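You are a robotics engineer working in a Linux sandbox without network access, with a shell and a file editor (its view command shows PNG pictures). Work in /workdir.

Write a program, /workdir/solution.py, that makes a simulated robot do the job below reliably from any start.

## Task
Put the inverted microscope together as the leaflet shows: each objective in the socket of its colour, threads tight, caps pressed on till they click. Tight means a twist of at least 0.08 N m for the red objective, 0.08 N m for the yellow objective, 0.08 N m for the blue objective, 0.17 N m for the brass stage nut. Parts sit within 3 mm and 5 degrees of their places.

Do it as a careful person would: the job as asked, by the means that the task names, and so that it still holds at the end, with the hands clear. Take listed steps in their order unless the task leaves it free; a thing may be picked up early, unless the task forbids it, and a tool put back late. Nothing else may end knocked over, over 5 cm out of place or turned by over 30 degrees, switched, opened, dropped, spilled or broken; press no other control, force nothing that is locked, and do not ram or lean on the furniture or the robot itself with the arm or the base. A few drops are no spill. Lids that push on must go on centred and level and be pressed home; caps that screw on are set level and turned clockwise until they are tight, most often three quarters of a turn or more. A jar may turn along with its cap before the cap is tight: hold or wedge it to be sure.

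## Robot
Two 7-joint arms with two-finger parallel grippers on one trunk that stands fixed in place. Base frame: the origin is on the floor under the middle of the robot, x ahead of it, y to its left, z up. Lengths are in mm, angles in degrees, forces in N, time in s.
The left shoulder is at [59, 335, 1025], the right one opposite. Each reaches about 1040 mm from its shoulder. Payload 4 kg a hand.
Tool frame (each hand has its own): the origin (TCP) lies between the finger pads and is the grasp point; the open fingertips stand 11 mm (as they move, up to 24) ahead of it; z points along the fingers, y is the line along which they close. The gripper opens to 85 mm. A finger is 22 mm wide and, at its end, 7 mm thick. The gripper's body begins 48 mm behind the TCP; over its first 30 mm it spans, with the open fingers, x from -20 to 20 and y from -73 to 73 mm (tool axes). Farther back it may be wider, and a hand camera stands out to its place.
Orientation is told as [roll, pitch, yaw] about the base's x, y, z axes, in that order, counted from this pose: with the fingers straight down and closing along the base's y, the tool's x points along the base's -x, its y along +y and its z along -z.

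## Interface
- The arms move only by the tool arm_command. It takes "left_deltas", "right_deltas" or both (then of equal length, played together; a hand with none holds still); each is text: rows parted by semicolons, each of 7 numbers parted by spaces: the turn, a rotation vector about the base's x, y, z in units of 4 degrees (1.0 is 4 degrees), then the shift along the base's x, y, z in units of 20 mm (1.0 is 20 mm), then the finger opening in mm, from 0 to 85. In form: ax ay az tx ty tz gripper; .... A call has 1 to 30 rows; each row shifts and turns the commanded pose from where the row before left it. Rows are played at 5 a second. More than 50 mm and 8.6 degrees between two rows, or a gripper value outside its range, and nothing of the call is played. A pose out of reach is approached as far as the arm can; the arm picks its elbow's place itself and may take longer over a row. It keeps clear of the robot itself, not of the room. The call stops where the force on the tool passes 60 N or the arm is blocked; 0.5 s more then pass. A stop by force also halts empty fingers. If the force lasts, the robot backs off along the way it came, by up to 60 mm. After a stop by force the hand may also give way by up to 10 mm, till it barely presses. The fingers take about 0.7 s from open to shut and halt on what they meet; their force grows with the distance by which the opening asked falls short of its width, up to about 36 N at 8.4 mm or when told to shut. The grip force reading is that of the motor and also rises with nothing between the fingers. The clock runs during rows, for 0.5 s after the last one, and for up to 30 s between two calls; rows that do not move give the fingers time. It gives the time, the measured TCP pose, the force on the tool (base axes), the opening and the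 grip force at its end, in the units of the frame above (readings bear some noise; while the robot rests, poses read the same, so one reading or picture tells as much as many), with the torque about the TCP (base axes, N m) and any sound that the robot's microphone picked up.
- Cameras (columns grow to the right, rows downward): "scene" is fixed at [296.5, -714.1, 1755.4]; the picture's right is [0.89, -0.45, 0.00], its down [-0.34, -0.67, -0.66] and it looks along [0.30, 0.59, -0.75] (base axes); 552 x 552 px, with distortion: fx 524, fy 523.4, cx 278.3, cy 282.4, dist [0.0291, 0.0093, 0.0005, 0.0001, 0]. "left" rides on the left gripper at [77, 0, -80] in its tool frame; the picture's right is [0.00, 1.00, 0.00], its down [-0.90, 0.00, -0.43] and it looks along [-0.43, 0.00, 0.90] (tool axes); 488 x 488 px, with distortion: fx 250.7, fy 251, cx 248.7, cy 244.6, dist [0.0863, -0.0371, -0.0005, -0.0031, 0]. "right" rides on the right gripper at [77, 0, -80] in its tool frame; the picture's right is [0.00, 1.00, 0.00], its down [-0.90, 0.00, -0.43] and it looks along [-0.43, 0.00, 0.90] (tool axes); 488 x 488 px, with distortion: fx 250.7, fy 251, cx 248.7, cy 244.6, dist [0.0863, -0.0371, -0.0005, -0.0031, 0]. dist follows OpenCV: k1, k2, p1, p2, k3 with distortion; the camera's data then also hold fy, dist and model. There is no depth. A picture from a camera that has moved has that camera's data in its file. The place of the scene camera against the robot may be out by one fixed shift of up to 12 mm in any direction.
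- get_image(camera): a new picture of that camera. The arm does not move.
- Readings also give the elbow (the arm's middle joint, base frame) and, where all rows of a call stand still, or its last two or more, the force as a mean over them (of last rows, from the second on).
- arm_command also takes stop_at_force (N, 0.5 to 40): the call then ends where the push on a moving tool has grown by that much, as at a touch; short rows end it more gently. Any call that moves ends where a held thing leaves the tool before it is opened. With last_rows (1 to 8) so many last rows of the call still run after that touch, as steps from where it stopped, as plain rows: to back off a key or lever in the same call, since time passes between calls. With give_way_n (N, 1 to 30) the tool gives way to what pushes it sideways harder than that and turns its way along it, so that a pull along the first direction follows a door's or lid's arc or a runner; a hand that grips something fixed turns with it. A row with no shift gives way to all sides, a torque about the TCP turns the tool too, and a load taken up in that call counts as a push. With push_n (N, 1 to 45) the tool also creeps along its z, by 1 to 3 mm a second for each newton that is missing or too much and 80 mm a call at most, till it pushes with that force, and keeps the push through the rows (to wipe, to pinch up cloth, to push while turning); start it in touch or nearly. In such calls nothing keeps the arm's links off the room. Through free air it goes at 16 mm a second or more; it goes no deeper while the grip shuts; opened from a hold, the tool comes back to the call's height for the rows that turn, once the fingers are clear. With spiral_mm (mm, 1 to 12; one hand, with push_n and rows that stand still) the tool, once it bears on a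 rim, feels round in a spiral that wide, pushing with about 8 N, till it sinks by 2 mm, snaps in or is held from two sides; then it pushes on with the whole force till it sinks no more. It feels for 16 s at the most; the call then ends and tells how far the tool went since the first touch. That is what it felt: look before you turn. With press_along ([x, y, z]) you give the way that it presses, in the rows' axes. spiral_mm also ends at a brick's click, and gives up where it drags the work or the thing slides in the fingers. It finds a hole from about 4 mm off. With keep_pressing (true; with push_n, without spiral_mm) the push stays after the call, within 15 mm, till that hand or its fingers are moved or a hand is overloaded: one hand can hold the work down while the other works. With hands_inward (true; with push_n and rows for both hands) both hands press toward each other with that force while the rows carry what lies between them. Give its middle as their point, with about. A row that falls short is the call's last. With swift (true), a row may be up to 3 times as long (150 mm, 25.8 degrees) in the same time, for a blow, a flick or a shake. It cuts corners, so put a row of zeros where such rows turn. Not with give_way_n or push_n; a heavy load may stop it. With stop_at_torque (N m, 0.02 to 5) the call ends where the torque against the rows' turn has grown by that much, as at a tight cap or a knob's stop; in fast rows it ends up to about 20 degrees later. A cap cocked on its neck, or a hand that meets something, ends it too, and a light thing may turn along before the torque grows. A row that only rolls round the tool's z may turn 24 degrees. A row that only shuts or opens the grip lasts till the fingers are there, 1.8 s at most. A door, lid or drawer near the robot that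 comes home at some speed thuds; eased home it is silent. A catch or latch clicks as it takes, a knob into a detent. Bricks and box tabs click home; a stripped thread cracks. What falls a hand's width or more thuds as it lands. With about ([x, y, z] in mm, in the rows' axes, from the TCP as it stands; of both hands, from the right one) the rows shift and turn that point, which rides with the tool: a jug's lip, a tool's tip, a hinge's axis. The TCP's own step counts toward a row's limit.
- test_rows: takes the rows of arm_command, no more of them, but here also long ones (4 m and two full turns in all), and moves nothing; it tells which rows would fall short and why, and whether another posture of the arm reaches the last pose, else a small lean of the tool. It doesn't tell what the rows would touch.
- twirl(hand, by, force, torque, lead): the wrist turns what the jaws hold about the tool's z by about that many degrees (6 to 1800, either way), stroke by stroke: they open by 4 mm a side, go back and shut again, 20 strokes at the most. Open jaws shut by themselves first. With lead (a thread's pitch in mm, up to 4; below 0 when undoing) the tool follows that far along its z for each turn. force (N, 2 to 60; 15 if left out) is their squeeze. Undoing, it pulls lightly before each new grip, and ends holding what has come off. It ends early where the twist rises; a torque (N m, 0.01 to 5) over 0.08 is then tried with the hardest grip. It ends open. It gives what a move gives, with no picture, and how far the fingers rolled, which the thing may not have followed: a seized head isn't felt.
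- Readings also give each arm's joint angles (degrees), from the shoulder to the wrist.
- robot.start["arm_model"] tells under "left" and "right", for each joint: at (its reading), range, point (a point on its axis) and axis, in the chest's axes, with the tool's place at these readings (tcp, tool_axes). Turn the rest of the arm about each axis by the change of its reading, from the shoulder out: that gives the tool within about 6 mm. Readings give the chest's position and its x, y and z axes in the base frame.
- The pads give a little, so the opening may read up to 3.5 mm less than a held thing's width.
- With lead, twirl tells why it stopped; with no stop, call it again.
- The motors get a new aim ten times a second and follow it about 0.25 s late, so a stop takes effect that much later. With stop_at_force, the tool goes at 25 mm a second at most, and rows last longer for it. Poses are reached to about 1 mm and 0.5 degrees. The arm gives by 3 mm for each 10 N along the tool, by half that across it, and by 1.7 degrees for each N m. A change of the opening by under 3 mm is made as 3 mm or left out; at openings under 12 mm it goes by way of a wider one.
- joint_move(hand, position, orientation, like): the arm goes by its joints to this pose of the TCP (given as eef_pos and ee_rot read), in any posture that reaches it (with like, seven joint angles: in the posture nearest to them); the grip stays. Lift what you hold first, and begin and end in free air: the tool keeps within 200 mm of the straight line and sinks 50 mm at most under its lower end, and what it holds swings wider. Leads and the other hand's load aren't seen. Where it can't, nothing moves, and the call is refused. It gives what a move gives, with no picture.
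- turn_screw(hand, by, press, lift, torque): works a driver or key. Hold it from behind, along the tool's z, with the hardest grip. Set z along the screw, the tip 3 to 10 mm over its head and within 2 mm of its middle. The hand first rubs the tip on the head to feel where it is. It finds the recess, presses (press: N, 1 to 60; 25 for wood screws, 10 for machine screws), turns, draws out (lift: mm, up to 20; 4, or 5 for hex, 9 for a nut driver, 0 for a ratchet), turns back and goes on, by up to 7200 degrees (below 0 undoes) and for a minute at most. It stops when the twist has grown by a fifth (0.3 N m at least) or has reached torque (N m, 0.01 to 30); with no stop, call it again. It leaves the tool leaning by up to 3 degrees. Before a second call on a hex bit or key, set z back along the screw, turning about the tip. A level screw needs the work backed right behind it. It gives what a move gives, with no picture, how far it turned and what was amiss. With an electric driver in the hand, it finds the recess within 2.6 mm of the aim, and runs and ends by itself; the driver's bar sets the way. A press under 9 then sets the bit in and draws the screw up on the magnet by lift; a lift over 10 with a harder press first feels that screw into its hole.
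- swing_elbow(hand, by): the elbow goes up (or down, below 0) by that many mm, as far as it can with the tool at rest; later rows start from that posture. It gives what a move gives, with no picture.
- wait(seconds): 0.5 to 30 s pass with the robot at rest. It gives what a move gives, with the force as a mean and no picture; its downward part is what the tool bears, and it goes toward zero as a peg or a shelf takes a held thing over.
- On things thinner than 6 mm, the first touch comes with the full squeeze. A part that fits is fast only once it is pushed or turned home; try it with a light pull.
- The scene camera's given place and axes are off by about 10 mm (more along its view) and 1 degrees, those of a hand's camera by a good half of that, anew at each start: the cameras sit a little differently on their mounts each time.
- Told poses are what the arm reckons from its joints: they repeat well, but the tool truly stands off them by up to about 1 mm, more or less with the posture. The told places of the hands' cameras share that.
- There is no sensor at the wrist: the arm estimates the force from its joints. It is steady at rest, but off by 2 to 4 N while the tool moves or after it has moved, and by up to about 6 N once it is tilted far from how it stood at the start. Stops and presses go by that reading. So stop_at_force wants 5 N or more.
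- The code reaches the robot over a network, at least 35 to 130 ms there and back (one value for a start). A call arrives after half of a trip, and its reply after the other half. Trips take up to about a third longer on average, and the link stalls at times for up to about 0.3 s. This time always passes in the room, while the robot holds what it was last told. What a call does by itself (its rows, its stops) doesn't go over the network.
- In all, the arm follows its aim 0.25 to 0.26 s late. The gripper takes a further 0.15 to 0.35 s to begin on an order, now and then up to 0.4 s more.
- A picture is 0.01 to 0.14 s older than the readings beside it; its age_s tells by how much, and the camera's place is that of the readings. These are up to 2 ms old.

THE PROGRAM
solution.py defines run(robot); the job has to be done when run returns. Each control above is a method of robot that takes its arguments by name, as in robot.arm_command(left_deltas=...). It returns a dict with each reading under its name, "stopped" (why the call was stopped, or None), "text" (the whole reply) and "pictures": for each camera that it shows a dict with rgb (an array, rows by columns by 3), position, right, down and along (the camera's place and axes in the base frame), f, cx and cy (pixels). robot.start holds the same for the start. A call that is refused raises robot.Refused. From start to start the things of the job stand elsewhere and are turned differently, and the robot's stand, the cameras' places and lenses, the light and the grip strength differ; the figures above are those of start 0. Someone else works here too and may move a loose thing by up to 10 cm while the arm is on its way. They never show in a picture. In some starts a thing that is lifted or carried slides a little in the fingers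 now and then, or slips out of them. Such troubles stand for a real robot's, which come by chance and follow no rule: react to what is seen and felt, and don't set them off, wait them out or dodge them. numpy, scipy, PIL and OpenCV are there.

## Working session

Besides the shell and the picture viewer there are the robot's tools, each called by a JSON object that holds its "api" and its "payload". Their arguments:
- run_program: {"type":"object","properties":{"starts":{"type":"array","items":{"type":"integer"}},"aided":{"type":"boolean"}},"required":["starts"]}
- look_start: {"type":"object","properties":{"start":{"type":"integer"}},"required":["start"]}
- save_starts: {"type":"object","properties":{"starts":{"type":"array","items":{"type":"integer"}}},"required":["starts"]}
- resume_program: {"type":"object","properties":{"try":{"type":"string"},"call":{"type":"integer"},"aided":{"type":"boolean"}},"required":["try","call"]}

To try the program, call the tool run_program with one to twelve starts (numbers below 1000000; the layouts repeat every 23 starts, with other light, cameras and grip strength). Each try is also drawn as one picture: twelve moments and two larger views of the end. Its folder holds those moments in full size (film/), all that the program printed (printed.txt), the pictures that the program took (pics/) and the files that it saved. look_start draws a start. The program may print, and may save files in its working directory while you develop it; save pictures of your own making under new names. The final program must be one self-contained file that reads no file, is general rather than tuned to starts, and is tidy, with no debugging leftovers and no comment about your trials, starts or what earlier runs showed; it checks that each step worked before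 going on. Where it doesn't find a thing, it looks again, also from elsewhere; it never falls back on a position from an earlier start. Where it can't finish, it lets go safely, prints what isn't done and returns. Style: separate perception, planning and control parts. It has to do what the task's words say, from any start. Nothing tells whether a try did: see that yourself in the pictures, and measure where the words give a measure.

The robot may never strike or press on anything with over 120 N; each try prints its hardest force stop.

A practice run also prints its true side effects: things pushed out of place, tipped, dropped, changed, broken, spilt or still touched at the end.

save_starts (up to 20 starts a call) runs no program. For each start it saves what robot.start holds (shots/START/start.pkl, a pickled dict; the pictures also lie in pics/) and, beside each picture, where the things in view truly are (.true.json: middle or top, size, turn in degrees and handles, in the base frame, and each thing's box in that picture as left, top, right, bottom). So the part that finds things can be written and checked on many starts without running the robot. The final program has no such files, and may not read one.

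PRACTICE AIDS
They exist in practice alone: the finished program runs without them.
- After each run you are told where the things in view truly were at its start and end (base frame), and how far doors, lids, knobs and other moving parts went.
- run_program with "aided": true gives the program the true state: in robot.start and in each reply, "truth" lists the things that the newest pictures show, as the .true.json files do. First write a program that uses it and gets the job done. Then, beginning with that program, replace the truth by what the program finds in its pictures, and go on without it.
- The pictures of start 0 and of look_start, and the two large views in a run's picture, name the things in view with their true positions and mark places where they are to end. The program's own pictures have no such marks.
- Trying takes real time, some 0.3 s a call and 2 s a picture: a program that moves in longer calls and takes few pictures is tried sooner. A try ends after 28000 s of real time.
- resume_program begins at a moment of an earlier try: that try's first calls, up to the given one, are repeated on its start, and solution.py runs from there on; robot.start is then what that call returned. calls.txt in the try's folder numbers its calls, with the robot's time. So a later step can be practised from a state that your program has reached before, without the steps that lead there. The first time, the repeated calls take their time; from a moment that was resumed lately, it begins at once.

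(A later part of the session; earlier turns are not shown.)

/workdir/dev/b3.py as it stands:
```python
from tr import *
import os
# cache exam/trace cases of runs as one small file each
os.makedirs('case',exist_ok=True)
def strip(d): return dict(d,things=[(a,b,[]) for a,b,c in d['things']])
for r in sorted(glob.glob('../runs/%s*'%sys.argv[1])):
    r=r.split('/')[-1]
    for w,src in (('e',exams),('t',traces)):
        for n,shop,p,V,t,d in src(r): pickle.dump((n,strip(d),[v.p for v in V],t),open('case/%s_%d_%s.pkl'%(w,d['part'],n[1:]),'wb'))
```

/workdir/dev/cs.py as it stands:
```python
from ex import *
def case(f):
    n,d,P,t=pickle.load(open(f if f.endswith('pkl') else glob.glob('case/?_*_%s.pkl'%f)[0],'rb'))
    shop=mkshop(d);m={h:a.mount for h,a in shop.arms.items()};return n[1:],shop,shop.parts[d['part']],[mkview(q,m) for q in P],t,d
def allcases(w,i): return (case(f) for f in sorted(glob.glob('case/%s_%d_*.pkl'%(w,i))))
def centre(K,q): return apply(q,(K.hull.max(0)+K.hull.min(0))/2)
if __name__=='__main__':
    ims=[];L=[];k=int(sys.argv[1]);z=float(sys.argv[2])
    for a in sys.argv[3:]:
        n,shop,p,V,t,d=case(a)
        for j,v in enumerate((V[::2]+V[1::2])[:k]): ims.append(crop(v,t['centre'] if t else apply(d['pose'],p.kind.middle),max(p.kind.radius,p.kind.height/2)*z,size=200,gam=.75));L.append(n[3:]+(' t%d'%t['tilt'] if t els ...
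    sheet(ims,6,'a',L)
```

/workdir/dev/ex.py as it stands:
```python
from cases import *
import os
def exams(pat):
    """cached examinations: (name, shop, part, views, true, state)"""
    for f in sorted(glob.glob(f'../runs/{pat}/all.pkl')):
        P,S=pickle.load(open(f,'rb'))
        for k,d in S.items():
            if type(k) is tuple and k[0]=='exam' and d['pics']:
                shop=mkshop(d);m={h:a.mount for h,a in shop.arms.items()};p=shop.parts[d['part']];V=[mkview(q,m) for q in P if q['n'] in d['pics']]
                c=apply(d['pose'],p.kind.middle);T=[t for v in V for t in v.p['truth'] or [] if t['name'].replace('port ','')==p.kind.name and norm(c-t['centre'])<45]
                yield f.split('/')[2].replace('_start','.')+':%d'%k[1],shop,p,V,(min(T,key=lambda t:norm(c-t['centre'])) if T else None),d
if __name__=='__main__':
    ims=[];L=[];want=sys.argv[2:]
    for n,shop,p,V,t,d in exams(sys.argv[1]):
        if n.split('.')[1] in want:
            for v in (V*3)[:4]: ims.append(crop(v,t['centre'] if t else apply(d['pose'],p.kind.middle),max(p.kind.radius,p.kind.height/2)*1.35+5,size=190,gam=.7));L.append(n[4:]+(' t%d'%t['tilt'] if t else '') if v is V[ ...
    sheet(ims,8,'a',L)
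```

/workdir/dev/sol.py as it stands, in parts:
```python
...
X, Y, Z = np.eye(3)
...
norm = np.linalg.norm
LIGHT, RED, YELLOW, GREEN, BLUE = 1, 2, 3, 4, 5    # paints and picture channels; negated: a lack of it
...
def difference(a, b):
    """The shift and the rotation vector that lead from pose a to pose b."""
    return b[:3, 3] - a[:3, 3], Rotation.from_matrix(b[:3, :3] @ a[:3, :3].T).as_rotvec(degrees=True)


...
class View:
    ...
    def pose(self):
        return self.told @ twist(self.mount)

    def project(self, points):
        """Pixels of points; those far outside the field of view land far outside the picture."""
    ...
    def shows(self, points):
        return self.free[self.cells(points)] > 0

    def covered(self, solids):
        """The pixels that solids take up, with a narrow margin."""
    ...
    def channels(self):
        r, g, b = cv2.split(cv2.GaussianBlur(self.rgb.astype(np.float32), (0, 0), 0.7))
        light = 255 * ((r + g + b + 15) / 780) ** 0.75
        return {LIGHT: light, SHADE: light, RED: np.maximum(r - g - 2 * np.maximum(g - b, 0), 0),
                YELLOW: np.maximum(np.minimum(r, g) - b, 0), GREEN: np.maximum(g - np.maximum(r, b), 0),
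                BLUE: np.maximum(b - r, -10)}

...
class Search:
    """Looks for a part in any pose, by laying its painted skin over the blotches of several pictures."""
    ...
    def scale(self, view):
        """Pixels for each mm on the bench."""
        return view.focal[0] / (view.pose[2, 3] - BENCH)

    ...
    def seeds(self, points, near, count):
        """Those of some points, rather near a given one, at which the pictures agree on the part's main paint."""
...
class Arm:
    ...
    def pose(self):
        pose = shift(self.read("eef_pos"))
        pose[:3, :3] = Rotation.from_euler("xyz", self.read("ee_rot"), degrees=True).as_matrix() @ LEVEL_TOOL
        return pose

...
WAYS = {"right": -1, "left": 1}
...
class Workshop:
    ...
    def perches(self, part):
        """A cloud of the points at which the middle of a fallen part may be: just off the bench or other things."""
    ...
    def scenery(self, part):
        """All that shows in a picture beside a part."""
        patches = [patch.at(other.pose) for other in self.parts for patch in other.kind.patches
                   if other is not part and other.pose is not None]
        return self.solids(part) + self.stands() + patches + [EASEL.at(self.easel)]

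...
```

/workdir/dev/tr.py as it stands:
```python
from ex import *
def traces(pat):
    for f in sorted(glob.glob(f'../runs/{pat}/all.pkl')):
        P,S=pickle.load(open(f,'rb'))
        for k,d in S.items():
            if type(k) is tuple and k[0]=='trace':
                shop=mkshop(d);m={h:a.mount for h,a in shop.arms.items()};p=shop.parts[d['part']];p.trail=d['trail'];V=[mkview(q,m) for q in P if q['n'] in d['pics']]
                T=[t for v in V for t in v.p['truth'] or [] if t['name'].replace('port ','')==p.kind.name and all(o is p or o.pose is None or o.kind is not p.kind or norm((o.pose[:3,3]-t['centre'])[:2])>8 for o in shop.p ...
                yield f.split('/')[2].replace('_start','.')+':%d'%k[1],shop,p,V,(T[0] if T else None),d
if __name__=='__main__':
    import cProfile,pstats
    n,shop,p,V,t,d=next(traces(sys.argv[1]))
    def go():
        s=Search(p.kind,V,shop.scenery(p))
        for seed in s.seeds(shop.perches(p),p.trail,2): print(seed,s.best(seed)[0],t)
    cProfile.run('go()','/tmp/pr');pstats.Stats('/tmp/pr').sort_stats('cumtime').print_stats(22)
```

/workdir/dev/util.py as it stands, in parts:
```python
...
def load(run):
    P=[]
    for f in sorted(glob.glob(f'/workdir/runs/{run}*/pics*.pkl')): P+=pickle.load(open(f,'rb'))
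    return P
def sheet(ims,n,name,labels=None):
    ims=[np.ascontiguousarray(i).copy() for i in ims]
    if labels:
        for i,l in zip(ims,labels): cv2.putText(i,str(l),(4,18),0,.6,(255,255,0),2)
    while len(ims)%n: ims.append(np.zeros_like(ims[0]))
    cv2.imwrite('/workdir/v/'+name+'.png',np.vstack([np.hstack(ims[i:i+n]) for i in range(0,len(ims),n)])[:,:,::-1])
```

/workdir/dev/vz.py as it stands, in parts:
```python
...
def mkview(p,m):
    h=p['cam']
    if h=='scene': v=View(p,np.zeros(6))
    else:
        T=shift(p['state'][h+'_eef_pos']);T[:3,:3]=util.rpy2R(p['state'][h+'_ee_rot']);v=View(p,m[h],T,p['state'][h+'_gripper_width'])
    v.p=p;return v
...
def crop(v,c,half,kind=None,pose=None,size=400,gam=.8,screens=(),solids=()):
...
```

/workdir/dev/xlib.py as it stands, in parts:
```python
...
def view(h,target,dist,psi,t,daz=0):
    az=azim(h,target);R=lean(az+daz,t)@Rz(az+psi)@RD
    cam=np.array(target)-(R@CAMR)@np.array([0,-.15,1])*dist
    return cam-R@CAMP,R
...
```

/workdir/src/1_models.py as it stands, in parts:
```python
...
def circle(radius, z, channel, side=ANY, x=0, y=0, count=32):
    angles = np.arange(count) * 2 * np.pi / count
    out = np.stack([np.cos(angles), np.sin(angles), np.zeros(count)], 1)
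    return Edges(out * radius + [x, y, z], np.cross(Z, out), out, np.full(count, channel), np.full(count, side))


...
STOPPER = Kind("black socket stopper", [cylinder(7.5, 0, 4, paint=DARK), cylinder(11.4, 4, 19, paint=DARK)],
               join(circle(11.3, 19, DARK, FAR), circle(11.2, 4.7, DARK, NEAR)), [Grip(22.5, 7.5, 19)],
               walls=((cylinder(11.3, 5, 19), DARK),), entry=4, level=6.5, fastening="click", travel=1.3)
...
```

{"api": "run_program", "payload": {"starts": [0,53,54,55,56,57,59], "aided": true}}

```text
start 0: the program ran to its end; ended at 3191 s after 1442 calls; force stops 0; side effects: inv filter on the floor; picture: runs/027_start0/film.png
truly, at the start (base frame, mm): stage plate middle [681.0, 239.0, 925.0], turned -106.0 degrees; blue dish ring middle [758.0, 406.0, 908.0], turned -99.0 degrees; pink culture dish middle [802.0, 294.0, 906.0], turned -91.0 degrees; binocular head middle [535.0, -158.0, 941.0], turned -87.0 degrees; eyepiece middle [586.0, -276.0, 926.0], turned -67.0 degrees; eyepiece middle [591.0, -340.0, 926.0], turned -80.0 degrees; lamp pillar middle [734.0, -197.0, 994.0], turned -87.0 degrees; condenser middle [663.0, -305.0, 928.0], turned -88.0 degrees; green filter middle [500.0, -455.0, 906.0], turned -124.0 degrees; red objective middle [571.0, 271.0, 923.0], turned -95.0 degrees; yellow objective middle [567.0, 222.0, 927.0], turned -95.0 degrees; blue objective middle [576.0, 321.0, 931.0], turned -95.0 degrees; black socket stopper middle [562.0, 172.0, 916.0], turned -95.0 degrees; brass stage nut middle [581.0, 376.0, 908.0], turned -99.0 degrees; brass stage nut middle [679.0, 421.0, 908.0], turned -106.0 degrees; grey eyecup middle [512.0, -371.0, 908.0], turned -91.0 degrees
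truly, at the end (base frame, mm): stage plate middle [687.0, -9.0, 1039.0], turned -99.0 degrees; blue dish ring middle [687.0, -10.0, 1039.0], turned 58.0 degrees; pink culture dish middle [687.0, -10.0, 1049.0], turned -111.0 degrees; binocular head middle [532.0, 16.0, 1037.0], turned -99.0 degrees; lamp pillar middle [729.0, -15.0, 1054.0], turned -99.0 degrees; condenser middle [685.0, -8.0, 1133.0], turned -79.0 degrees; red objective middle [659.0, 29.0, 989.0], turned -100.0 degrees; blue objective middle [649.0, -36.0, 997.0], turned -80.0 degrees; black socket stopper middle [621.0, 2.0, 982.0], turned -105.0 degrees; brass stage nut middle [675.0, -77.0, 1044.0], turned -166.0 degrees; brass stage nut middle [698.0, 61.0, 1044.0], turned -107.0 degrees; red port cap middle [558.0, 12.0, 1056.0], turned -82.0 degrees; lamp house middle [596.0, -52.0, 983.0], turned 111.0 degrees; lens holder middle [569.0, 247.0, 905.0], turned -95.0 degrees; stage rest middle [681.0, 239.0, 907.0], turned -106.0 degrees
truly, parts that move: lot records drawer slides from 0 (shut) to 400 (open) mm: 0 at the start, 0 to 0 on the way, 0 at the end
SNAPTEST h ring False    press -1.90 31.30 False
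blue dish ring: the left arm fell short of its aim
SNAPTEST h ring False    press -3.40 31.90 False
blue dish ring: the left arm fell short of its aim
SNAPTEST h ring False    press -0.90 32.10 False
blue dish ring: the left arm fell short of its aim
SNAPTEST h ring False    press -2.20 31.80 False
   top False    press -0.80 17.40 False
SNAPTEST r head False    press -6.70 25.50 False
SNAPTEST epiece False    press -2.48 30.41 False
   top False       ! 713 {'stopped in row 4 (right hand)': 'the held thing left the tool; the commanded pose is now the measured one'}
SNAPTEST epiece False    press -7.55 28.06 False
   top False    press -0.44 53.64 False
SNAPTEST pillar False    press -7.39 26.40 False
SNAPTEST denser False    press -0.30 30.99 False
   top False       ! 924 {'stopped in row 2 (right hand)': 'the held thing left the tool; the commanded pose is now the measured one'}
SNAPTEST filter False    press -0.50 29.51 False
   top False    press -2.60 20.22 False
lamp house: it does not click
lamp house: it does not click
lamp house: it is nowhere to be seen
lamp house: it is nowhere to be seen
lamp house: it is nowhere to be seen
lamp house: it is nowhere to be seen
Giving up: the lamp house could not be put in its place
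Not done: lamp house

start 53: the program ran to its end; ended at 1484 s after 614 calls; force stops 0; side effects: none; picture: runs/027_start53/film.png
truly, at the start (base frame, mm): stage plate middle [631.0, 387.0, 925.0], turned -88.0 degrees; blue dish ring middle [733.0, 556.0, 908.0], turned -117.0 degrees; pink culture dish middle [722.0, 479.0, 906.0], turned -78.0 degrees; binocular head middle [555.0, -26.0, 941.0], turned -113.0 degrees; eyepiece middle [625.0, -135.0, 926.0], turned -81.0 degrees; eyepiece middle [626.0, -209.0, 926.0], turned -96.0 degrees; lamp pillar middle [718.0, -42.0, 994.0], turned -83.0 degrees; condenser middle [758.0, -146.0, 928.0], turned -95.0 degrees; green filter middle [667.0, -290.0, 906.0], turned -123.0 degrees; red objective middle [518.0, 357.0, 923.0], turned -98.0 degrees; yellow objective middle [512.0, 307.0, 927.0], turned -98.0 degrees; blue objective middle [525.0, 406.0, 931.0], turned -98.0 degrees; black socket stopper middle [505.0, 258.0, 916.0], turned -98.0 degrees; brass stage nut middle [452.0, 559.0, 908.0], turned -77.0 degrees; brass stage nut middle [573.0, 538.0, 908.0], turned -96.0 degrees; grey eyecup middle [554.0, -236.0, 908.0], turned -81.0 degrees
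truly, at the end (base frame, mm): stage plate middle [675.0, 148.0, 1039.0], turned -86.0 degrees; blue dish ring middle [676.0, 148.0, 1039.0], turned -157.0 degrees; pink culture dish middle [676.0, 148.0, 1049.0], turned -98.0 degrees; binocular head middle [519.0, 136.0, 1037.0], turned -86.0 degrees; eyepiece middle [482.0, 164.0, 1071.0], turned -67.0 degrees; eyepiece middle [487.0, 103.0, 1071.0], turned -77.0 degrees; lamp pillar middle [718.0, 151.0, 1054.0], turned -86.0 degrees; condenser middle [673.0, 147.0, 1133.0], turned -94.0 degrees; green filter middle [673.0, 147.0, 1164.0], turned -103.0 degrees; red objective middle [639.0, 178.0, 989.0], turned -42.0 degrees; blue objective middle [644.0, 112.0, 997.0], turned -91.0 degrees; black socket stopper middle [609.0, 143.0, 982.0], turned -78.0 degrees; brass stage nut middle [670.0, 217.0, 1044.0], turned -94.0 degrees; brass stage nut middle [680.0, 78.0, 1044.0], turned -103.0 degrees; grey eyecup middle [464.0, 163.0, 1092.0], turned -69.0 degrees; grey eyecup middle [469.0, 101.0, 1092.0], turned -76.0 degrees
The microscope is assembled.

start 54: the program ran to its end; ended at 1551 s after 623 calls; force stops 0; side effects: none; picture: runs/027_start54/film.png
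truly, at the start (base frame, mm): stage plate middle [634.0, 309.0, 925.0], turned -92.0 degrees; blue dish ring middle [657.0, 484.0, 908.0], turned -98.0 degrees; pink culture dish middle [738.0, 348.0, 906.0], turned -63.0 degrees; binocular head middle [527.0, -56.0, 941.0], turned -82.0 degrees; eyepiece middle [556.0, -150.0, 926.0], turned -77.0 degrees; eyepiece middle [581.0, -260.0, 926.0], turned -70.0 degrees; lamp pillar middle [765.0, -120.0, 994.0], turned -96.0 degrees; condenser middle [622.0, -146.0, 928.0], turned -81.0 degrees; green filter middle [652.0, -386.0, 906.0], turned -102.0 degrees; red objective middle [532.0, 350.0, 923.0], turned -89.0 degrees; yellow objective middle [533.0, 300.0, 927.0], turned -89.0 degrees; blue objective middle [531.0, 400.0, 931.0], turned -89.0 degrees; black socket stopper middle [534.0, 250.0, 916.0], turned -89.0 degrees; brass stage nut middle [522.0, 463.0, 908.0], turned -94.0 degrees; brass stage nut middle [546.0, 523.0, 908.0], turned -90.0 degrees; grey eyecup middle [522.0, -280.0, 908.0], turned -82.0 degrees
truly, at the end (base frame, mm): stage plate middle [683.0, 92.0, 1039.0], turned -89.0 degrees; binocular head middle [526.0, 89.0, 1037.0], turned -88.0 degrees; eyepiece middle [490.0, 119.0, 1071.0], turned -71.0 degrees; eyepiece middle [492.0, 57.0, 1071.0], turned -33.0 degrees; lamp pillar middle [725.0, 92.0, 1054.0], turned -89.0 degrees; condenser middle [680.0, 91.0, 1133.0], turned -70.0 degrees; green filter middle [679.0, 91.0, 1164.0], turned -92.0 degrees; black socket stopper middle [616.0, 90.0, 982.0], turned -91.0 degrees; brass stage nut middle [681.0, 161.0, 1044.0], turned -131.0 degrees; brass stage nut middle [683.0, 21.0, 1044.0], turned -101.0 degrees; grey eyecup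 middle [472.0, 118.0, 1092.0], turned -67.0 degrees; grey eyecup middle [474.0, 57.0, 1092.0], turned -52.0 degrees; red port cap middle [552.0, 90.0, 1056.0], turned -74.0 degrees; lamp house middle [680.0, 91.0, 1181.0], turned -88.0 degrees; lens holder middle [532.0, 325.0, 905.0], turned -89.0 degrees; stage rest middle [634.0, 309.0, 907.0], turned -92.0 degrees
The microscope is assembled.

start 55: the program ran to its end; ended at 1825 s after 773 calls; force stops 0; side effects: none; picture: runs/027_start55/film.png
truly, at the start (base frame, mm): stage plate middle [665.0, 333.0, 925.0], turned -77.0 degrees; blue dish ring middle [718.0, 524.0, 908.0], turned -106.0 degrees; pink culture dish middle [800.0, 386.0, 906.0], turned -104.0 degrees; binocular head middle [623.0, -84.0, 941.0], turned -94.0 degrees; eyepiece middle [642.0, -199.0, 926.0], turned -83.0 degrees; eyepiece middle [650.0, -261.0, 926.0], turned -91.0 degrees; lamp pillar middle [821.0, -92.0, 994.0], turned -75.0 degrees; condenser middle [715.0, -200.0, 928.0], turned -88.0 degrees; green filter middle [625.0, -314.0, 906.0], turned -78.0 degrees; red objective middle [542.0, 358.0, 923.0], turned -85.0 degrees; yellow objective middle [547.0, 308.0, 927.0], turned -85.0 degrees; blue objective middle [538.0, 408.0, 931.0], turned -85.0 degrees; black socket stopper middle [551.0, 258.0, 916.0], turned -85.0 degrees; brass stage nut middle [542.0, 484.0, 908.0], turned -94.0 degrees; brass stage nut middle [646.0, 545.0, 908.0], turned -75.0 degrees; grey eyecup middle [570.0, -245.0, 908.0], turned -75.0 degrees
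truly, at the end (base frame, mm): stage plate middle [719.0, 121.0, 1039.0], turned -88.0 degrees; blue dish ring middle [719.0, 121.0, 1039.0], turned -136.0 degrees; pink culture dish middle [719.0, 121.0, 1049.0], turned -124.0 degrees; binocular head middle [564.0, 116.0, 1037.0], turned -88.0 degrees; eyepiece middle [527.0, 146.0, 1071.0], turned -92.0 degrees; eyepiece middle [530.0, 84.0, 1071.0], turned -84.0 degrees; lamp pillar middle [763.0, 124.0, 1054.0], turned -88.0 degrees; condenser middle [718.0, 122.0, 1133.0], turned -68.0 degrees; red objective middle [685.0, 154.0, 989.0], turned -73.0 degrees; blue objective middle [688.0, 88.0, 997.0], turned -79.0 degrees; black socket stopper middle [653.0, 119.0, 982.0], turned -84.0 degrees; brass stage nut middle [716.0, 192.0, 1044.0], turned -105.0 degrees; brass stage nut middle [722.0, 52.0, 1044.0], turned -92.0 degrees; grey eyecup middle [510.0, 145.0, 1092.0], turned -61.0 degrees; grey eyecup middle [512.0, 83.0, 1092.0], turned -88.0 degrees; red port cap middle [590.0, 117.0, 1056.0], turned -84.0 degrees
yellow objective: the left arm was stopped: stopped in row 5 (left hand): the held thing left the tool; the commanded pose is now the measured one
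yellow objective: the left arm was stopped: stopped in row 5 (left hand): the held thing left the tool; the commanded pose is now the measured one
green filter: the left arm was stopped: stopped in row 17 (left hand): the held thing left the tool; the commanded pose is now the measured one
The microscope is assembled.

start 56: the program ran to its end; ended at 1437 s after 589 calls; force stops 0; side effects: none; picture: runs/027_start56/film.png
truly, at the start (base frame, mm): stage plate middle [581.0, 460.0, 925.0], turned -79.0 degrees; blue dish ring middle [626.0, 617.0, 908.0], turned -93.0 degrees; pink culture dish middle [686.0, 501.0, 906.0], turned -115.0 degrees; binocular head middle [586.0, 37.0, 941.0], turned -95.0 degrees; eyepiece middle [597.0, -56.0, 926.0], turned -90.0 degrees; eyepiece middle [672.0, -93.0, 926.0], turned -103.0 degrees; lamp pillar middle [736.0, 58.0, 994.0], turned -87.0 degrees; condenser middle [765.0, -75.0, 928.0], turned -100.0 degrees; green filter middle [608.0, -123.0, 906.0], turned -107.0 degrees; red objective middle [437.0, 459.0, 923.0], turned -83.0 degrees; yellow objective middle [444.0, 409.0, 927.0], turned -83.0 degrees; blue objective middle [431.0, 509.0, 931.0], turned -83.0 degrees; black socket stopper middle [450.0, 360.0, 916.0], turned -83.0 degrees; brass stage nut middle [402.0, 590.0, 908.0], turned -68.0 degrees; brass stage nut middle [516.0, 621.0, 908.0], turned -47.0 degrees; grey eyecup middle [551.0, -161.0, 908.0], turned -81.0 degrees
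truly, at the end (base frame, mm): stage plate middle [658.0, 226.0, 1039.0], turned -81.0 degrees; blue dish ring middle [659.0, 226.0, 1039.0], turned -123.0 degrees; pink culture dish middle [658.0, 226.0, 1049.0], turned -135.0 degrees; binocular head middle [504.0, 201.0, 1037.0], turned -81.0 degrees; eyepiece middle [465.0, 226.0, 1071.0], turned -81.0 degrees; eyepiece middle [475.0, 165.0, 1071.0], turned -82.0 degrees; lamp pillar middle [701.0, 233.0, 1054.0], turned -81.0 degrees; condenser middle [656.0, 226.0, 1133.0], turned -80.0 degrees; black socket stopper middle [593.0, 215.0, 982.0], turned -116.0 degrees; brass stage nut middle [647.0, 295.0, 1044.0], turned -118.0 degrees; brass stage nut middle [669.0, 157.0, 1044.0], turned -51.0 degrees; grey eyecup middle [447.0, 223.0, 1092.0], turned -66.0 degrees; grey eyecup middle [457.0, 162.0, 1092.0], turned -35.0 degrees; red port cap middle [530.0, 205.0, 1056.0], turned -74.0 degrees; lamp house middle [656.0, 226.0, 1181.0], turned -30.0 degrees; lens holder middle [440.0, 434.0, 905.0], turned -83.0 degrees
The microscope is assembled.

start 57: the program ran to its end; ended at 1463 s after 590 calls; force stops 0; side effects: none; picture: runs/027_start57/film.png
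truly, at the start (base frame, mm): stage plate middle [606.0, 407.0, 925.0], turned -78.0 degrees; blue dish ring middle [642.0, 581.0, 908.0], turned -53.0 degrees; pink culture dish middle [701.0, 476.0, 906.0], turned -46.0 degrees; binocular head middle [606.0, -28.0, 941.0], turned -72.0 degrees; eyepiece middle [606.0, -134.0, 926.0], turned -82.0 degrees; eyepiece middle [625.0, -210.0, 926.0], turned -108.0 degrees; lamp pillar middle [766.0, 3.0, 994.0], turned -88.0 degrees; condenser middle [765.0, -106.0, 928.0], turned -70.0 degrees; green filter middle [692.0, -291.0, 906.0], turned -102.0 degrees; red objective middle [493.0, 403.0, 923.0], turned -86.0 degrees; yellow objective middle [496.0, 354.0, 927.0], turned -86.0 degrees; blue objective middle [490.0, 453.0, 931.0], turned -86.0 degrees; black socket stopper middle [499.0, 304.0, 916.0], turned -86.0 degrees; brass stage nut middle [480.0, 543.0, 908.0], turned -76.0 degrees; brass stage nut middle [566.0, 578.0, 908.0], turned -93.0 degrees; grey eyecup middle [565.0, -196.0, 908.0], turned -76.0 degrees
truly, at the end (base frame, mm): stage plate middle [680.0, 177.0, 1039.0], turned -83.0 degrees; blue dish ring middle [681.0, 176.0, 1039.0], turned -83.0 degrees; pink culture dish middle [681.0, 176.0, 1049.0], turned -67.0 degrees; binocular head middle [525.0, 158.0, 1037.0], turned -83.0 degrees; eyepiece middle [487.0, 185.0, 1071.0], turned -75.0 degrees; eyepiece middle [494.0, 123.0, 1071.0], turned -95.0 degrees; lamp pillar middle [723.0, 182.0, 1054.0], turned -83.0 degrees; condenser middle [679.0, 177.0, 1133.0], turned -70.0 degrees; black socket stopper middle [615.0, 168.0, 982.0], turned -107.0 degrees; brass stage nut middle [689.0, 107.0, 1044.0], turned -83.0 degrees;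 brass stage nut middle [672.0, 246.0, 1044.0], turned -109.0 degrees; grey eyecup middle [469.0, 182.0, 1092.0], turned -61.0 degrees; grey eyecup middle [477.0, 121.0, 1092.0], turned -78.0 degrees; red port cap middle [552.0, 161.0, 1056.0], turned -67.0 degrees; lamp house middle [678.0, 177.0, 1181.0], turned -89.0 degrees; lens holder middle [495.0, 378.0, 905.0], turned -86.0 degrees
The microscope is assembled.

start 59: the program ran to its end; ended at 1263 s after 404 calls; force stops 0; side effects: none; picture: runs/027_start59/film.png
truly, at the start (base frame, mm): stage plate middle [555.0, 466.0, 925.0], turned -77.0 degrees; blue dish ring middle [501.0, 644.0, 908.0], turned -98.0 degrees; pink culture dish middle [647.0, 497.0, 906.0], turned -91.0 degrees; binocular head middle [608.0, 29.0, 941.0], turned -98.0 degrees; eyepiece middle [513.0, -2.0, 926.0], turned -63.0 degrees; eyepiece middle [631.0, -154.0, 926.0], turned -50.0 degrees; lamp pillar middle [786.0, 81.0, 994.0], turned -61.0 degrees; condenser middle [688.0, -69.0, 928.0], turned -45.0 degrees; green filter middle [643.0, -210.0, 906.0], turned -66.0 degrees; red objective middle [409.0, 434.0, 923.0], turned -77.0 degrees; yellow objective middle [421.0, 386.0, 927.0], turned -77.0 degrees; blue objective middle [398.0, 483.0, 931.0], turned -77.0 degrees; black socket stopper middle [432.0, 337.0, 916.0], turned -77.0 degrees; brass stage nut middle [397.0, 645.0, 908.0], turned -61.0 degrees; brass stage nut middle [396.0, 551.0, 908.0], turned -60.0 degrees; grey eyecup middle [599.0, -102.0, 908.0], turned -72.0 degrees
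truly, at the end (base frame, mm): stage plate middle [555.0, 466.0, 925.0], turned -77.0 degrees; pink culture dish middle [647.0, 497.0, 906.0], turned -91.0 degrees; binocular head middle [608.0, 29.0, 941.0], turned -98.0 degrees; eyepiece middle [513.0, -2.0, 926.0], turned -63.0 degrees; eyepiece middle [631.0, -154.0, 926.0], turned -50.0 degrees; lamp pillar middle [786.0, 81.0, 994.0], turned -61.0 degrees; condenser middle [688.0, -69.0, 928.0], turned -45.0 degrees; green filter middle [643.0, -210.0, 906.0], turned -66.0 degrees; red objective middle [409.0, 434.0, 923.0], turned -77.0 degrees; yellow objective middle [421.0, 386.0, 927.0], turned -77.0 degrees; blue objective middle [398.0, 483.0, 931.0], turned -77.0 degrees; black socket stopper middle [578.0, 219.0, 984.0], turned -105.0 degrees; brass stage nut middle [397.0, 645.0, 908.0], turned -61.0 degrees; brass stage nut middle [396.0, 551.0, 908.0], turned -60.0 degrees; grey eyecup middle [599.0, -102.0, 908.0], turned -72.0 degrees; grey eyecup middle [592.0, -250.0, 908.0], turned -104.0 degrees
black socket stopper: the left arm was stopped: stopped in row 3 (left hand): the held thing left the tool; the commanded pose is now the measured one
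black socket stopper: it is nowhere to be seen
black socket stopper: no hand can take it from where it lies
black socket stopper: no hand can take it from where it lies
black socket stopper: it is nowhere to be seen
black socket stopper: it is nowhere to be seen
Giving up: the black socket stopper could not be put in its place
Not done: black socket stopper, red objective, yellow objective, blue objective, stage plate, brass stage nut, brass stage nut, blue dish ring, pink culture dish, binocular head, eyepiece, eyepiece, red cap, grey eyecup, grey eyecup, lamp pillar, condenser, green filter, lamp house
```

```bash
cd /workdir/dev; grep -v easel ../runs/027_start59/notes.txt | cut -c1-200 | head -48; python b3.py 027_start5; python b3.py 026
```

```text
   mounts [ 0.75  1.6   1.5   0.99  0.1  -0.38] [-9.53  5.5   0.96  0.12 -0.09  0.31] [611.32 227.49 900.02] 13.03
== 0 black socket stopper call 45 t 81.5
   step at call 45
   plan left 10.00 13.03 -7.08 0 12.99 9.82
   close look 1.00 [432.85 336.94 906.51] [1.4  0.18]
   width 22.90 32.5
   in hand 0.62 0.64 [0.09 0.   0.19] [ 0.    0.15 -0.  ]
      ! 55 {'stopped in row 3 (left hand)': 'the held thing left the tool; the commanded pose is now the measured one'}
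   back out  the left arm was stopped: stopped in row 3 (left hand): the held thing left the tool; the commanded pose is now the measured one
   trace black socket stopper 85
   examined black socket stopper 5 0.36 [578.15 219.24 974.67] 0.00
     TRUE tilt 0 err [0.1 0.2 0.2]
     exam 96
   leads (0.26, [526.0, 141.0, 963.0]) (0.34, [617.0, 137.0, 947.0]) (0.41, [620.0, 302.0, 966.0]) (0.42, [507.0, 180.0, 999.0]) (0.27, [709.0, 264.0, 973.0]) (0.26, [560.0, 316.0, 905.0])
   examined black socket stopper 5 0.33 [505.52 159.6  988.23] 180.00
     TRUE tilt 0 err [-72.5 -59.4  -5.3]
     exam 107
   examined black socket stopper 5 0.36 [626.16 301.67 967.75] 151.31
     TRUE tilt 0 err [ 52.6  81.5 -24.6]
     exam 118
   examined black socket stopper 5 0.25 [621.16 132.79 947.02] 45.90
     TRUE tilt 0 err [ 50.  -86.6 -30.4]
     exam 129
   examined black socket stopper 5 0.25 [704.78 266.37 959.26] 45.90
     TRUE tilt 0 err [127.9  40.6 -18.1]
     exam 140
   step at call 140
   trace black socket stopper 167
   examined black socket stopper 5 0.29 [577.91 219.2  976.02] 0.00
     TRUE tilt 0 err [-0.1  0.2  1.5]
     exam 178
   leads (0.28, [635.0, 293.0, 965.0]) (0.52, [489.0, 213.0, 911.0]) (0.5, [652.0, 310.0, 926.0]) (0.22, [658.0, 298.0, 974.0]) (0.28, [594.0, 315.0, 965.0]) (0.36, [497.0, 254.0, 954.0])
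   examined black socket stopper 5 0.40 [468.99 224.31 931.96] 45.90
     TRUE tilt 0 err [-102.3    4.3  -45.4]
     exam 189
   examined black socket stopper 5 0.28 [646.4  334.31 910.58] 45.90
     TRUE tilt 0 err [ 61.6 115.4 -66.8]
     exam 200
   examined black socket stopper 5 0.40 [493.37 251.9  956.27] 67.37
     TRUE tilt 0 err [-82.7  24.3 -24.1]
     exam 212
   examined black socket stopper 5 0.44 [627.12 302.23 968.67] 162.49
     TRUE tilt 0 err [ 50.5  80.7 -24.4]
     exam 223
   step at call 223
   trace black socket stopper 250
   leads (0.45, [626.0, 298.0, 954.0]) (0.31, [610.0, 311.0, 969.0]) (0.2, [666.0, 307.0, 962.0]) (0.27, [652.0, 260.0, 964.0]) (0.28, [627.0, 332.0, 911.0]) (0.48, [653.0, 329.0, 914.0])
   examined black socket stopper 5 0.30 [663.48 330.65 911.33] 90.00
```

```bash
cd /workdir/dev && ls case | grep '^e_0_' | tr '\n' ' '; python cs.py 3 3 27.59:96 27.59:178 24.23:82 $(python - <<'E'
from cs import *
o=[n for n,shop,p,V,t,d in allcases('e',0) if t and not n.startswith('27') and n!='24.23:82']
print(*o[:9:2])
E
)
```

```text
e_0_18.1.pkl e_0_18.16.pkl e_0_18.8.pkl e_0_21.12:119.pkl e_0_24.23:82.pkl e_0_24.25:103.pkl e_0_24.25:136.pkl e_0_24.25:164.pkl e_0_24.25:84.pkl e_0_24.35:102.pkl e_0_24.35:136.pkl e_0_24.35:166.pkl e_0_24.35:82.pkl e_0_24.37:83.pkl e_0_24.38:82.pkl e_0_27.59:107.pkl e_0_27.59:118.pkl e_0_27.59:129.pkl e_0_27.59:140.pkl e_0_27.59:178.pkl e_0_27.59:189.pkl e_0_27.59:200.pkl e_0_27.59:212.pkl e_0_27.59:223.pkl e_0_27.59:261.pkl e_0_27.59:271.pkl e_0_27.59:282.pkl e_0_27.59:320.pkl e_0_27.59:330.pkl e_0_27.59:342.pkl e_0_27.59:353.pkl e_0_27.59:392.pkl e_0_27.59:403.pkl e_0_27.59:96.pkl 
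```

View /workdir/v/a.png

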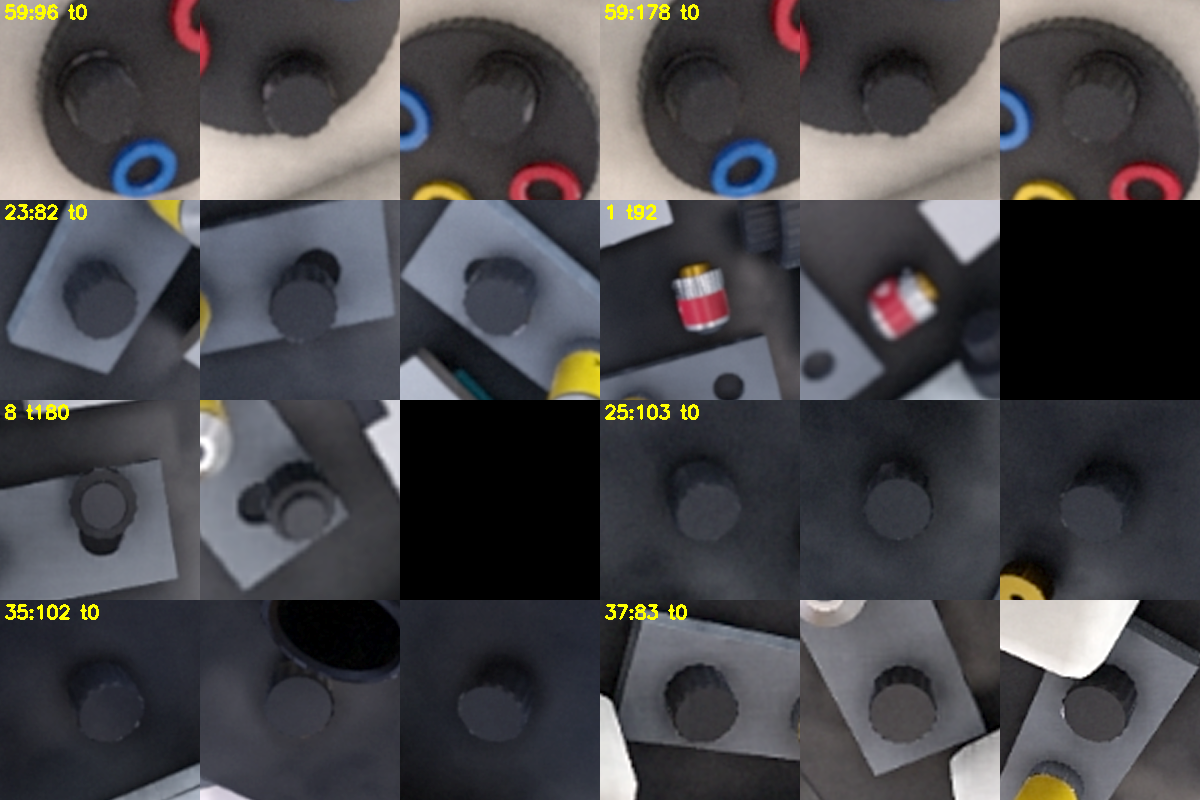

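```bash
cd /workdir/dev && cat > b5.py <<'E'
from cs import *
# b5.py PARTS : seeds benchmark on cached traces (only those where the survey had not found it)
for i in map(int,sys.argv[1:]):
    o=[]
    for n,shop,p,V,t,d in allcases('t',i):
        K=p.kind
        if t is None or p.pose is not None or t['centre'][2]<890: continue
        tr=d['trail'];tr=tr[:3,3] if tr.ndim>1 else tr
        s=Search(K,V,shop.scenery(p));e=[norm(q-t['centre']) for q in s.seeds(shop.perches(p),tr,6)]
        k=[j for j,x in enumerate(e) if x<max(s.girth*.7,18)]
        o.append('%s'%(k[0] if k else 'X(%s d%d)'%(n,norm((tr-t['centre'])[:2]))))
    print(i,*o,flush=True)
E
(python b5.py 0 1 2 3 4 5 6 7 8 > o1.txt 2>&1 &); timeout 570 python b5.py 9 10 11 12 13 14 15 16 17 18 > o2.txt 2>&1; sleep 45; cat o1.txt o2.txt
```

```text
0 X(18.1 d131) X(18.15 d28) X(18.16 d50) 1 X(27.59:167 d1) X(27.59:250 d96) X(27.59:309 d96) X(27.59:381 d96) X(27.59:85 d1)
1 0 0 0 0 1 0 0 0
2 0 0 0 0 0 0 0 0 0 0
3 0 0 0 0
4 X(18.1 d75) X(18.15 d38) X(18.16 d79) X(18.8 d65) X(21.5:237 d110) X(21.9:387 d222)
5 0 0
6 0 0 0 0 0 0 0 0
7
8
9 X(18.16 d102) X(21.12:492 d241) X(21.12:563 d243) X(21.4:413 d266)
10 0 0 0
11 0 X(24.25:1156 d399) X(24.35:1294 d374) X(24.35:1364 d371) X(24.35:1427 d340)
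12 0
13 X(18.16 d379) 2 X(20.6:751 d4)
14
15 X(18.16 d124) 1 0 0 2 0 3 2 0 X(24.37:1465 d107) X(24.37:1540 d177) X(24.37:1594 d226) 2 0 5
16 0 0 0 0 0 0 0 0 0 0
17 0
18
```

```bash
cd /workdir/dev && cat > k1.py <<'E'
from cs import *
ims=[];L=[]
for n,shop,p,V,t,d in allcases('t',0):
    if t is None or n.startswith('27.59:2') or n.startswith('27.59:3'): continue
    c=np.array(t['centre']);print(n,c,t['tilt'],p.pose is None,len(V))
    W=sorted([v for v in V if v.shows(c[None])[0]],key=lambda v:norm(v.pose[:3,3]-c))[:1]
    for v in W:
        ims.append(crop(v,c,80,size=200,gam=.6));L.append(n)
        l=np.log(v.channels()[LIGHT]);b=np.abs(cv2.GaussianBlur(l,(0,0),1)-cv2.GaussianBlur(l,(0,0),2.5));b=np.clip(b*50,0,1)*255
        im=np.dstack([b,b,b]).astype('uint8');im[v.covered(shop.scenery(p))]//=np.array([1,4,4],'uint8');v.p=dict(v.p,rgb=im);ims.append(crop(v,c,80,size=200,gam=1));L.append('')
sheet(ims[:24],6,'a',L[:24])
E
python k1.py
```

```text
18.1 [640. 192. 910.] 180 True 4
18.15 [595. 196. 921.] 180 True 4
18.16 [491. 245. 910.] 180 True 4
18.8 [546. 248. 921.] 180 True 4
21.12:107 [491. 309. 916.] 0 False 8
24.23:72 [558. 178. 921.] 0 False 8
24.25:126 [470. 554. 910.] 0 False 8
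24.25:154 [470. 554. 910.] 0 False 8
24.25:72 [492. 329. 920.] 36 False 8
24.35:126 [517.  26. 910.] 0 False 8
24.35:156 [517.  26. 910.] 0 False 8
24.35:72 [492. 310. 919.] 47 False 8
24.37:72 [ 545. -135.  916.] 0 False 8
24.38:72 [596. 178. 921.] 0 False 8
27.59:167 [578. 219. 984.] 0 True 12
27.59:85 [578. 219. 984.] 0 True 12
```

View /workdir/v/a.png

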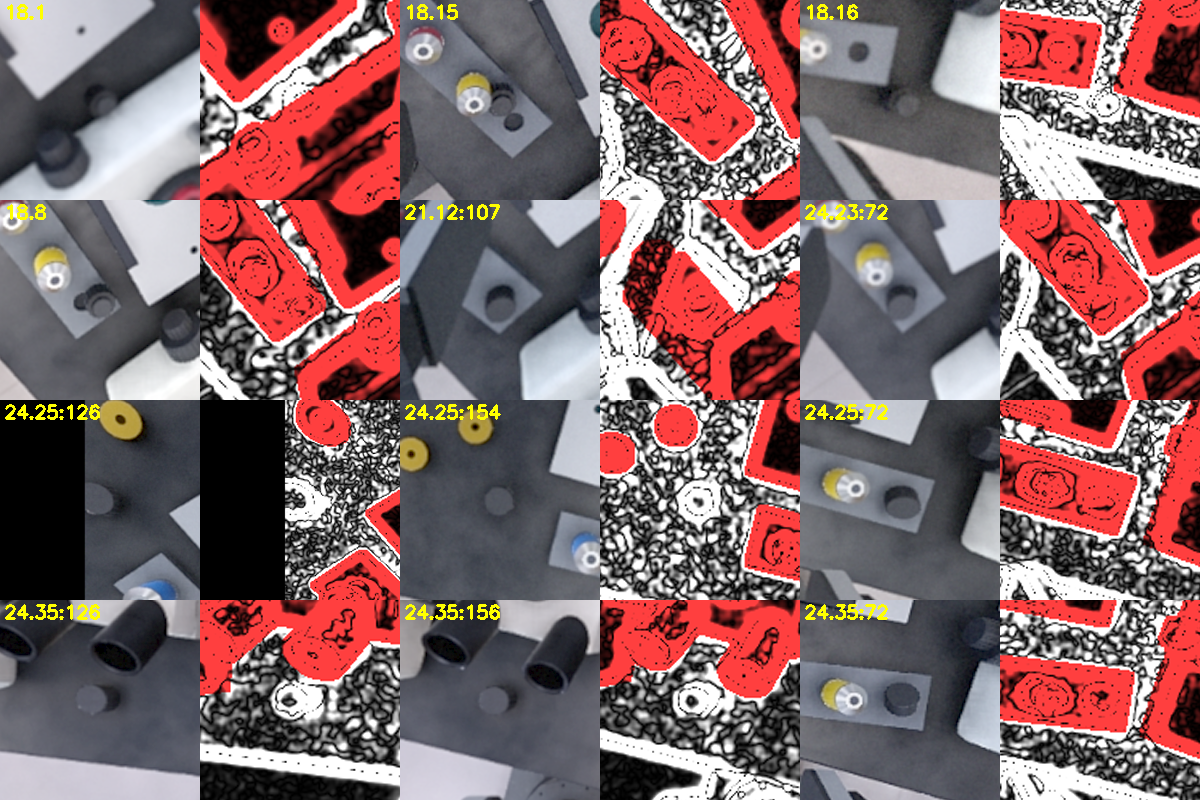

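```bash
cd /workdir/dev && cat > k2.py <<'E'
from cs import *
C=[]
for n,shop,p,V,t,d in allcases('t',0):
    if t is None or n.startswith('27.59:2') or n.startswith('27.59:3'): continue
    c=np.array(t['centre']);P=shop.perches(p);C.append((n,c,V,shop.scenery(p),P[norm((P-c)[:,:2],axis=1)<90]))
old=Search.looks_like
def mk(mode,gain,k):
    def f(self,view,paint):
        light=view.channels()[LIGHT];g=self.girth*self.scale(view)
        if mode=='old': return old(self,view,paint)
        if mode=='med': ground=cv2.medianBlur(light.astype('uint8'),int(k*g)|1)+.5
        else: ground=cv2.morphologyEx(cv2.GaussianBlur(light,(0,0),1.5),cv2.MORPH_CLOSE,cv2.getStructuringElement(2,(int(k*g)|1,)*2))
        a=np.clip(gain*np.log(ground/cv2.GaussianBlur(light,(0,0),1))-1,-1,1).astype('float32')
        a=cv2.morphologyEx(a,cv2.MORPH_CLOSE,np.ones((int(g*.7),)*2,'uint8'))
        a=np.minimum(a,2*old(self,view,paint))
        return a
    return f
for a in (('old',0,0),('med',15,2.2),('med',30,2.2),('close',10,1.5),('close',20,1.5)):
    Search.looks_like=mk(*a);o=[]
    for n,c,V,S,P in C:
        s=Search(STOPPER,V,S);e=[norm(q-c) for q in s.seeds(P,c+[25,25,0],8)];k=[j for j,x in enumerate(e) if x<14];o.append(k[0] if k else 'X')
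    print(a,*o,flush=True)
E
python k2.py
```

```text
('old', 0, 0) X X X X X 0 X 3 1 X X 5 X X X X
('med', 15, 2.2) 1 X 6 4 1 2 X X 2 2 0 0 1 0 X X
('med', 30, 2.2) 0 X 0 7 2 2 X X 1 X 2 0 1 2 X X
('close', 10, 1.5) 0 X 3 6 0 1 X X 1 1 0 0 0 1 X X
('close', 20, 1.5) 1 X 0 X 3 2 X X 1 X 7 0 4 5 X X
```

```bash
cd /workdir/dev && cat > k3.py <<'E'
from cs import *
ims=[];L=[]
for r in (1,8,15,16):
    P,S=pickle.load(open(f'../runs/018_start{r}/all.pkl','rb'));m={h:S[0]['arms'][h][2] for h in WAYS}
    A=[mkview(p,m) for p in P if p['tag']=='' and p['cam']!='scene'];B=[mkview(p,m) for p in P if p['tag']=='0 survey'];c=np.array(S['true',0]['true']['centre'])
    k=0
    for v in B:
        o=min(A,key=lambda a:norm(a.tool-v.tool));print(r,[x.round(1) for x in difference(o.tool,v.tool)])
        if norm(o.tool-v.tool)<5 and v.shows(c[None])[0] and k<2:
            k+=1
            g=np.stack(np.meshgrid(*[np.linspace(-150,150,5)]*2,900),-1).reshape(-1,3)+v.pose[:3,3]*[1,1,0];ok=v.shows(g)&o.shows(g)
            H=cv2.findHomography(o.project(g[ok]),v.project(g[ok]))[0]
            a,b=[cv2.GaussianBlur(np.log(x),(0,0),1) for x in (cv2.warpPerspective(o.channels()[LIGHT],H,v.free.shape,borderMode=1),v.channels()[LIGHT])]
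            a+=np.median(b-a);e=np.ones((3,3),'uint8');ch=np.maximum(b-cv2.dilate(a,e),cv2.erode(a,e)-b)
            im=np.dstack([np.clip(ch*12,0,1)*255]*3).astype('uint8');cv2.circle(im,tuple(int(x) for x in v.project(c[None])[0]),25,(0,255,0));ims.append(cv2.resize(im,(300,300),interpolation=3));L.append(str(r))
if ims: sheet(ims,4,'a',L)
E
python k3.py
```

```text
1 [array([-36.3,  30.9,   0.8]), array([-0.1, -0.2,  2.5])]
1 [array([-38.4,  28.4,  -0.4]), array([0.1, 0.2, 3.2])]
1 [array([-35.7,  27.9,   0.1]), array([0.3, 0.1, 4.7])]
1 [array([-33.3,  28.6,   0.6]), array([-0.1,  0. ,  3.7])]
8 [array([-37.1,  31.6,   0.5]), array([-0.3, -0.1,  2.7])]
8 [array([-38.2,  29.8,  -1.3]), array([-0.1, -0. ,  2.9])]
8 [array([-36.7,  29.1,  -1.4]), array([ 0. , -0. ,  4.2])]
8 [array([-34.2,  30. ,  -1. ]), array([-0.1, -0.5,  3.9])]
15 [array([-15.3,  35.1,   6.6]), array([1.9, 4.6, 2.6])]
15 [array([-30.9,  38.2,   1.1]), array([ 0.1, -0.1,  2.9])]
15 [array([-30. ,  35.2,   0.3]), array([-0. , -0. ,  3.9])]
15 [array([-28.6,  35.2,   0.6]), array([-0. , -0.1,  3.2])]
16 [array([-39.3,  28.1,  -0.8]), array([-0.2,  0.2,  3. ])]
16 [array([-40.3,  27.1,  -2.2]), array([-0.2,  0.3,  3.2])]
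16 [array([-37.8,  26.5,  -1.6]), array([ 0.1, -0.1,  4.7])]
16 [array([-36.6,  27.3,  -1.3]), array([-0.2,  0.1,  4. ])]
```

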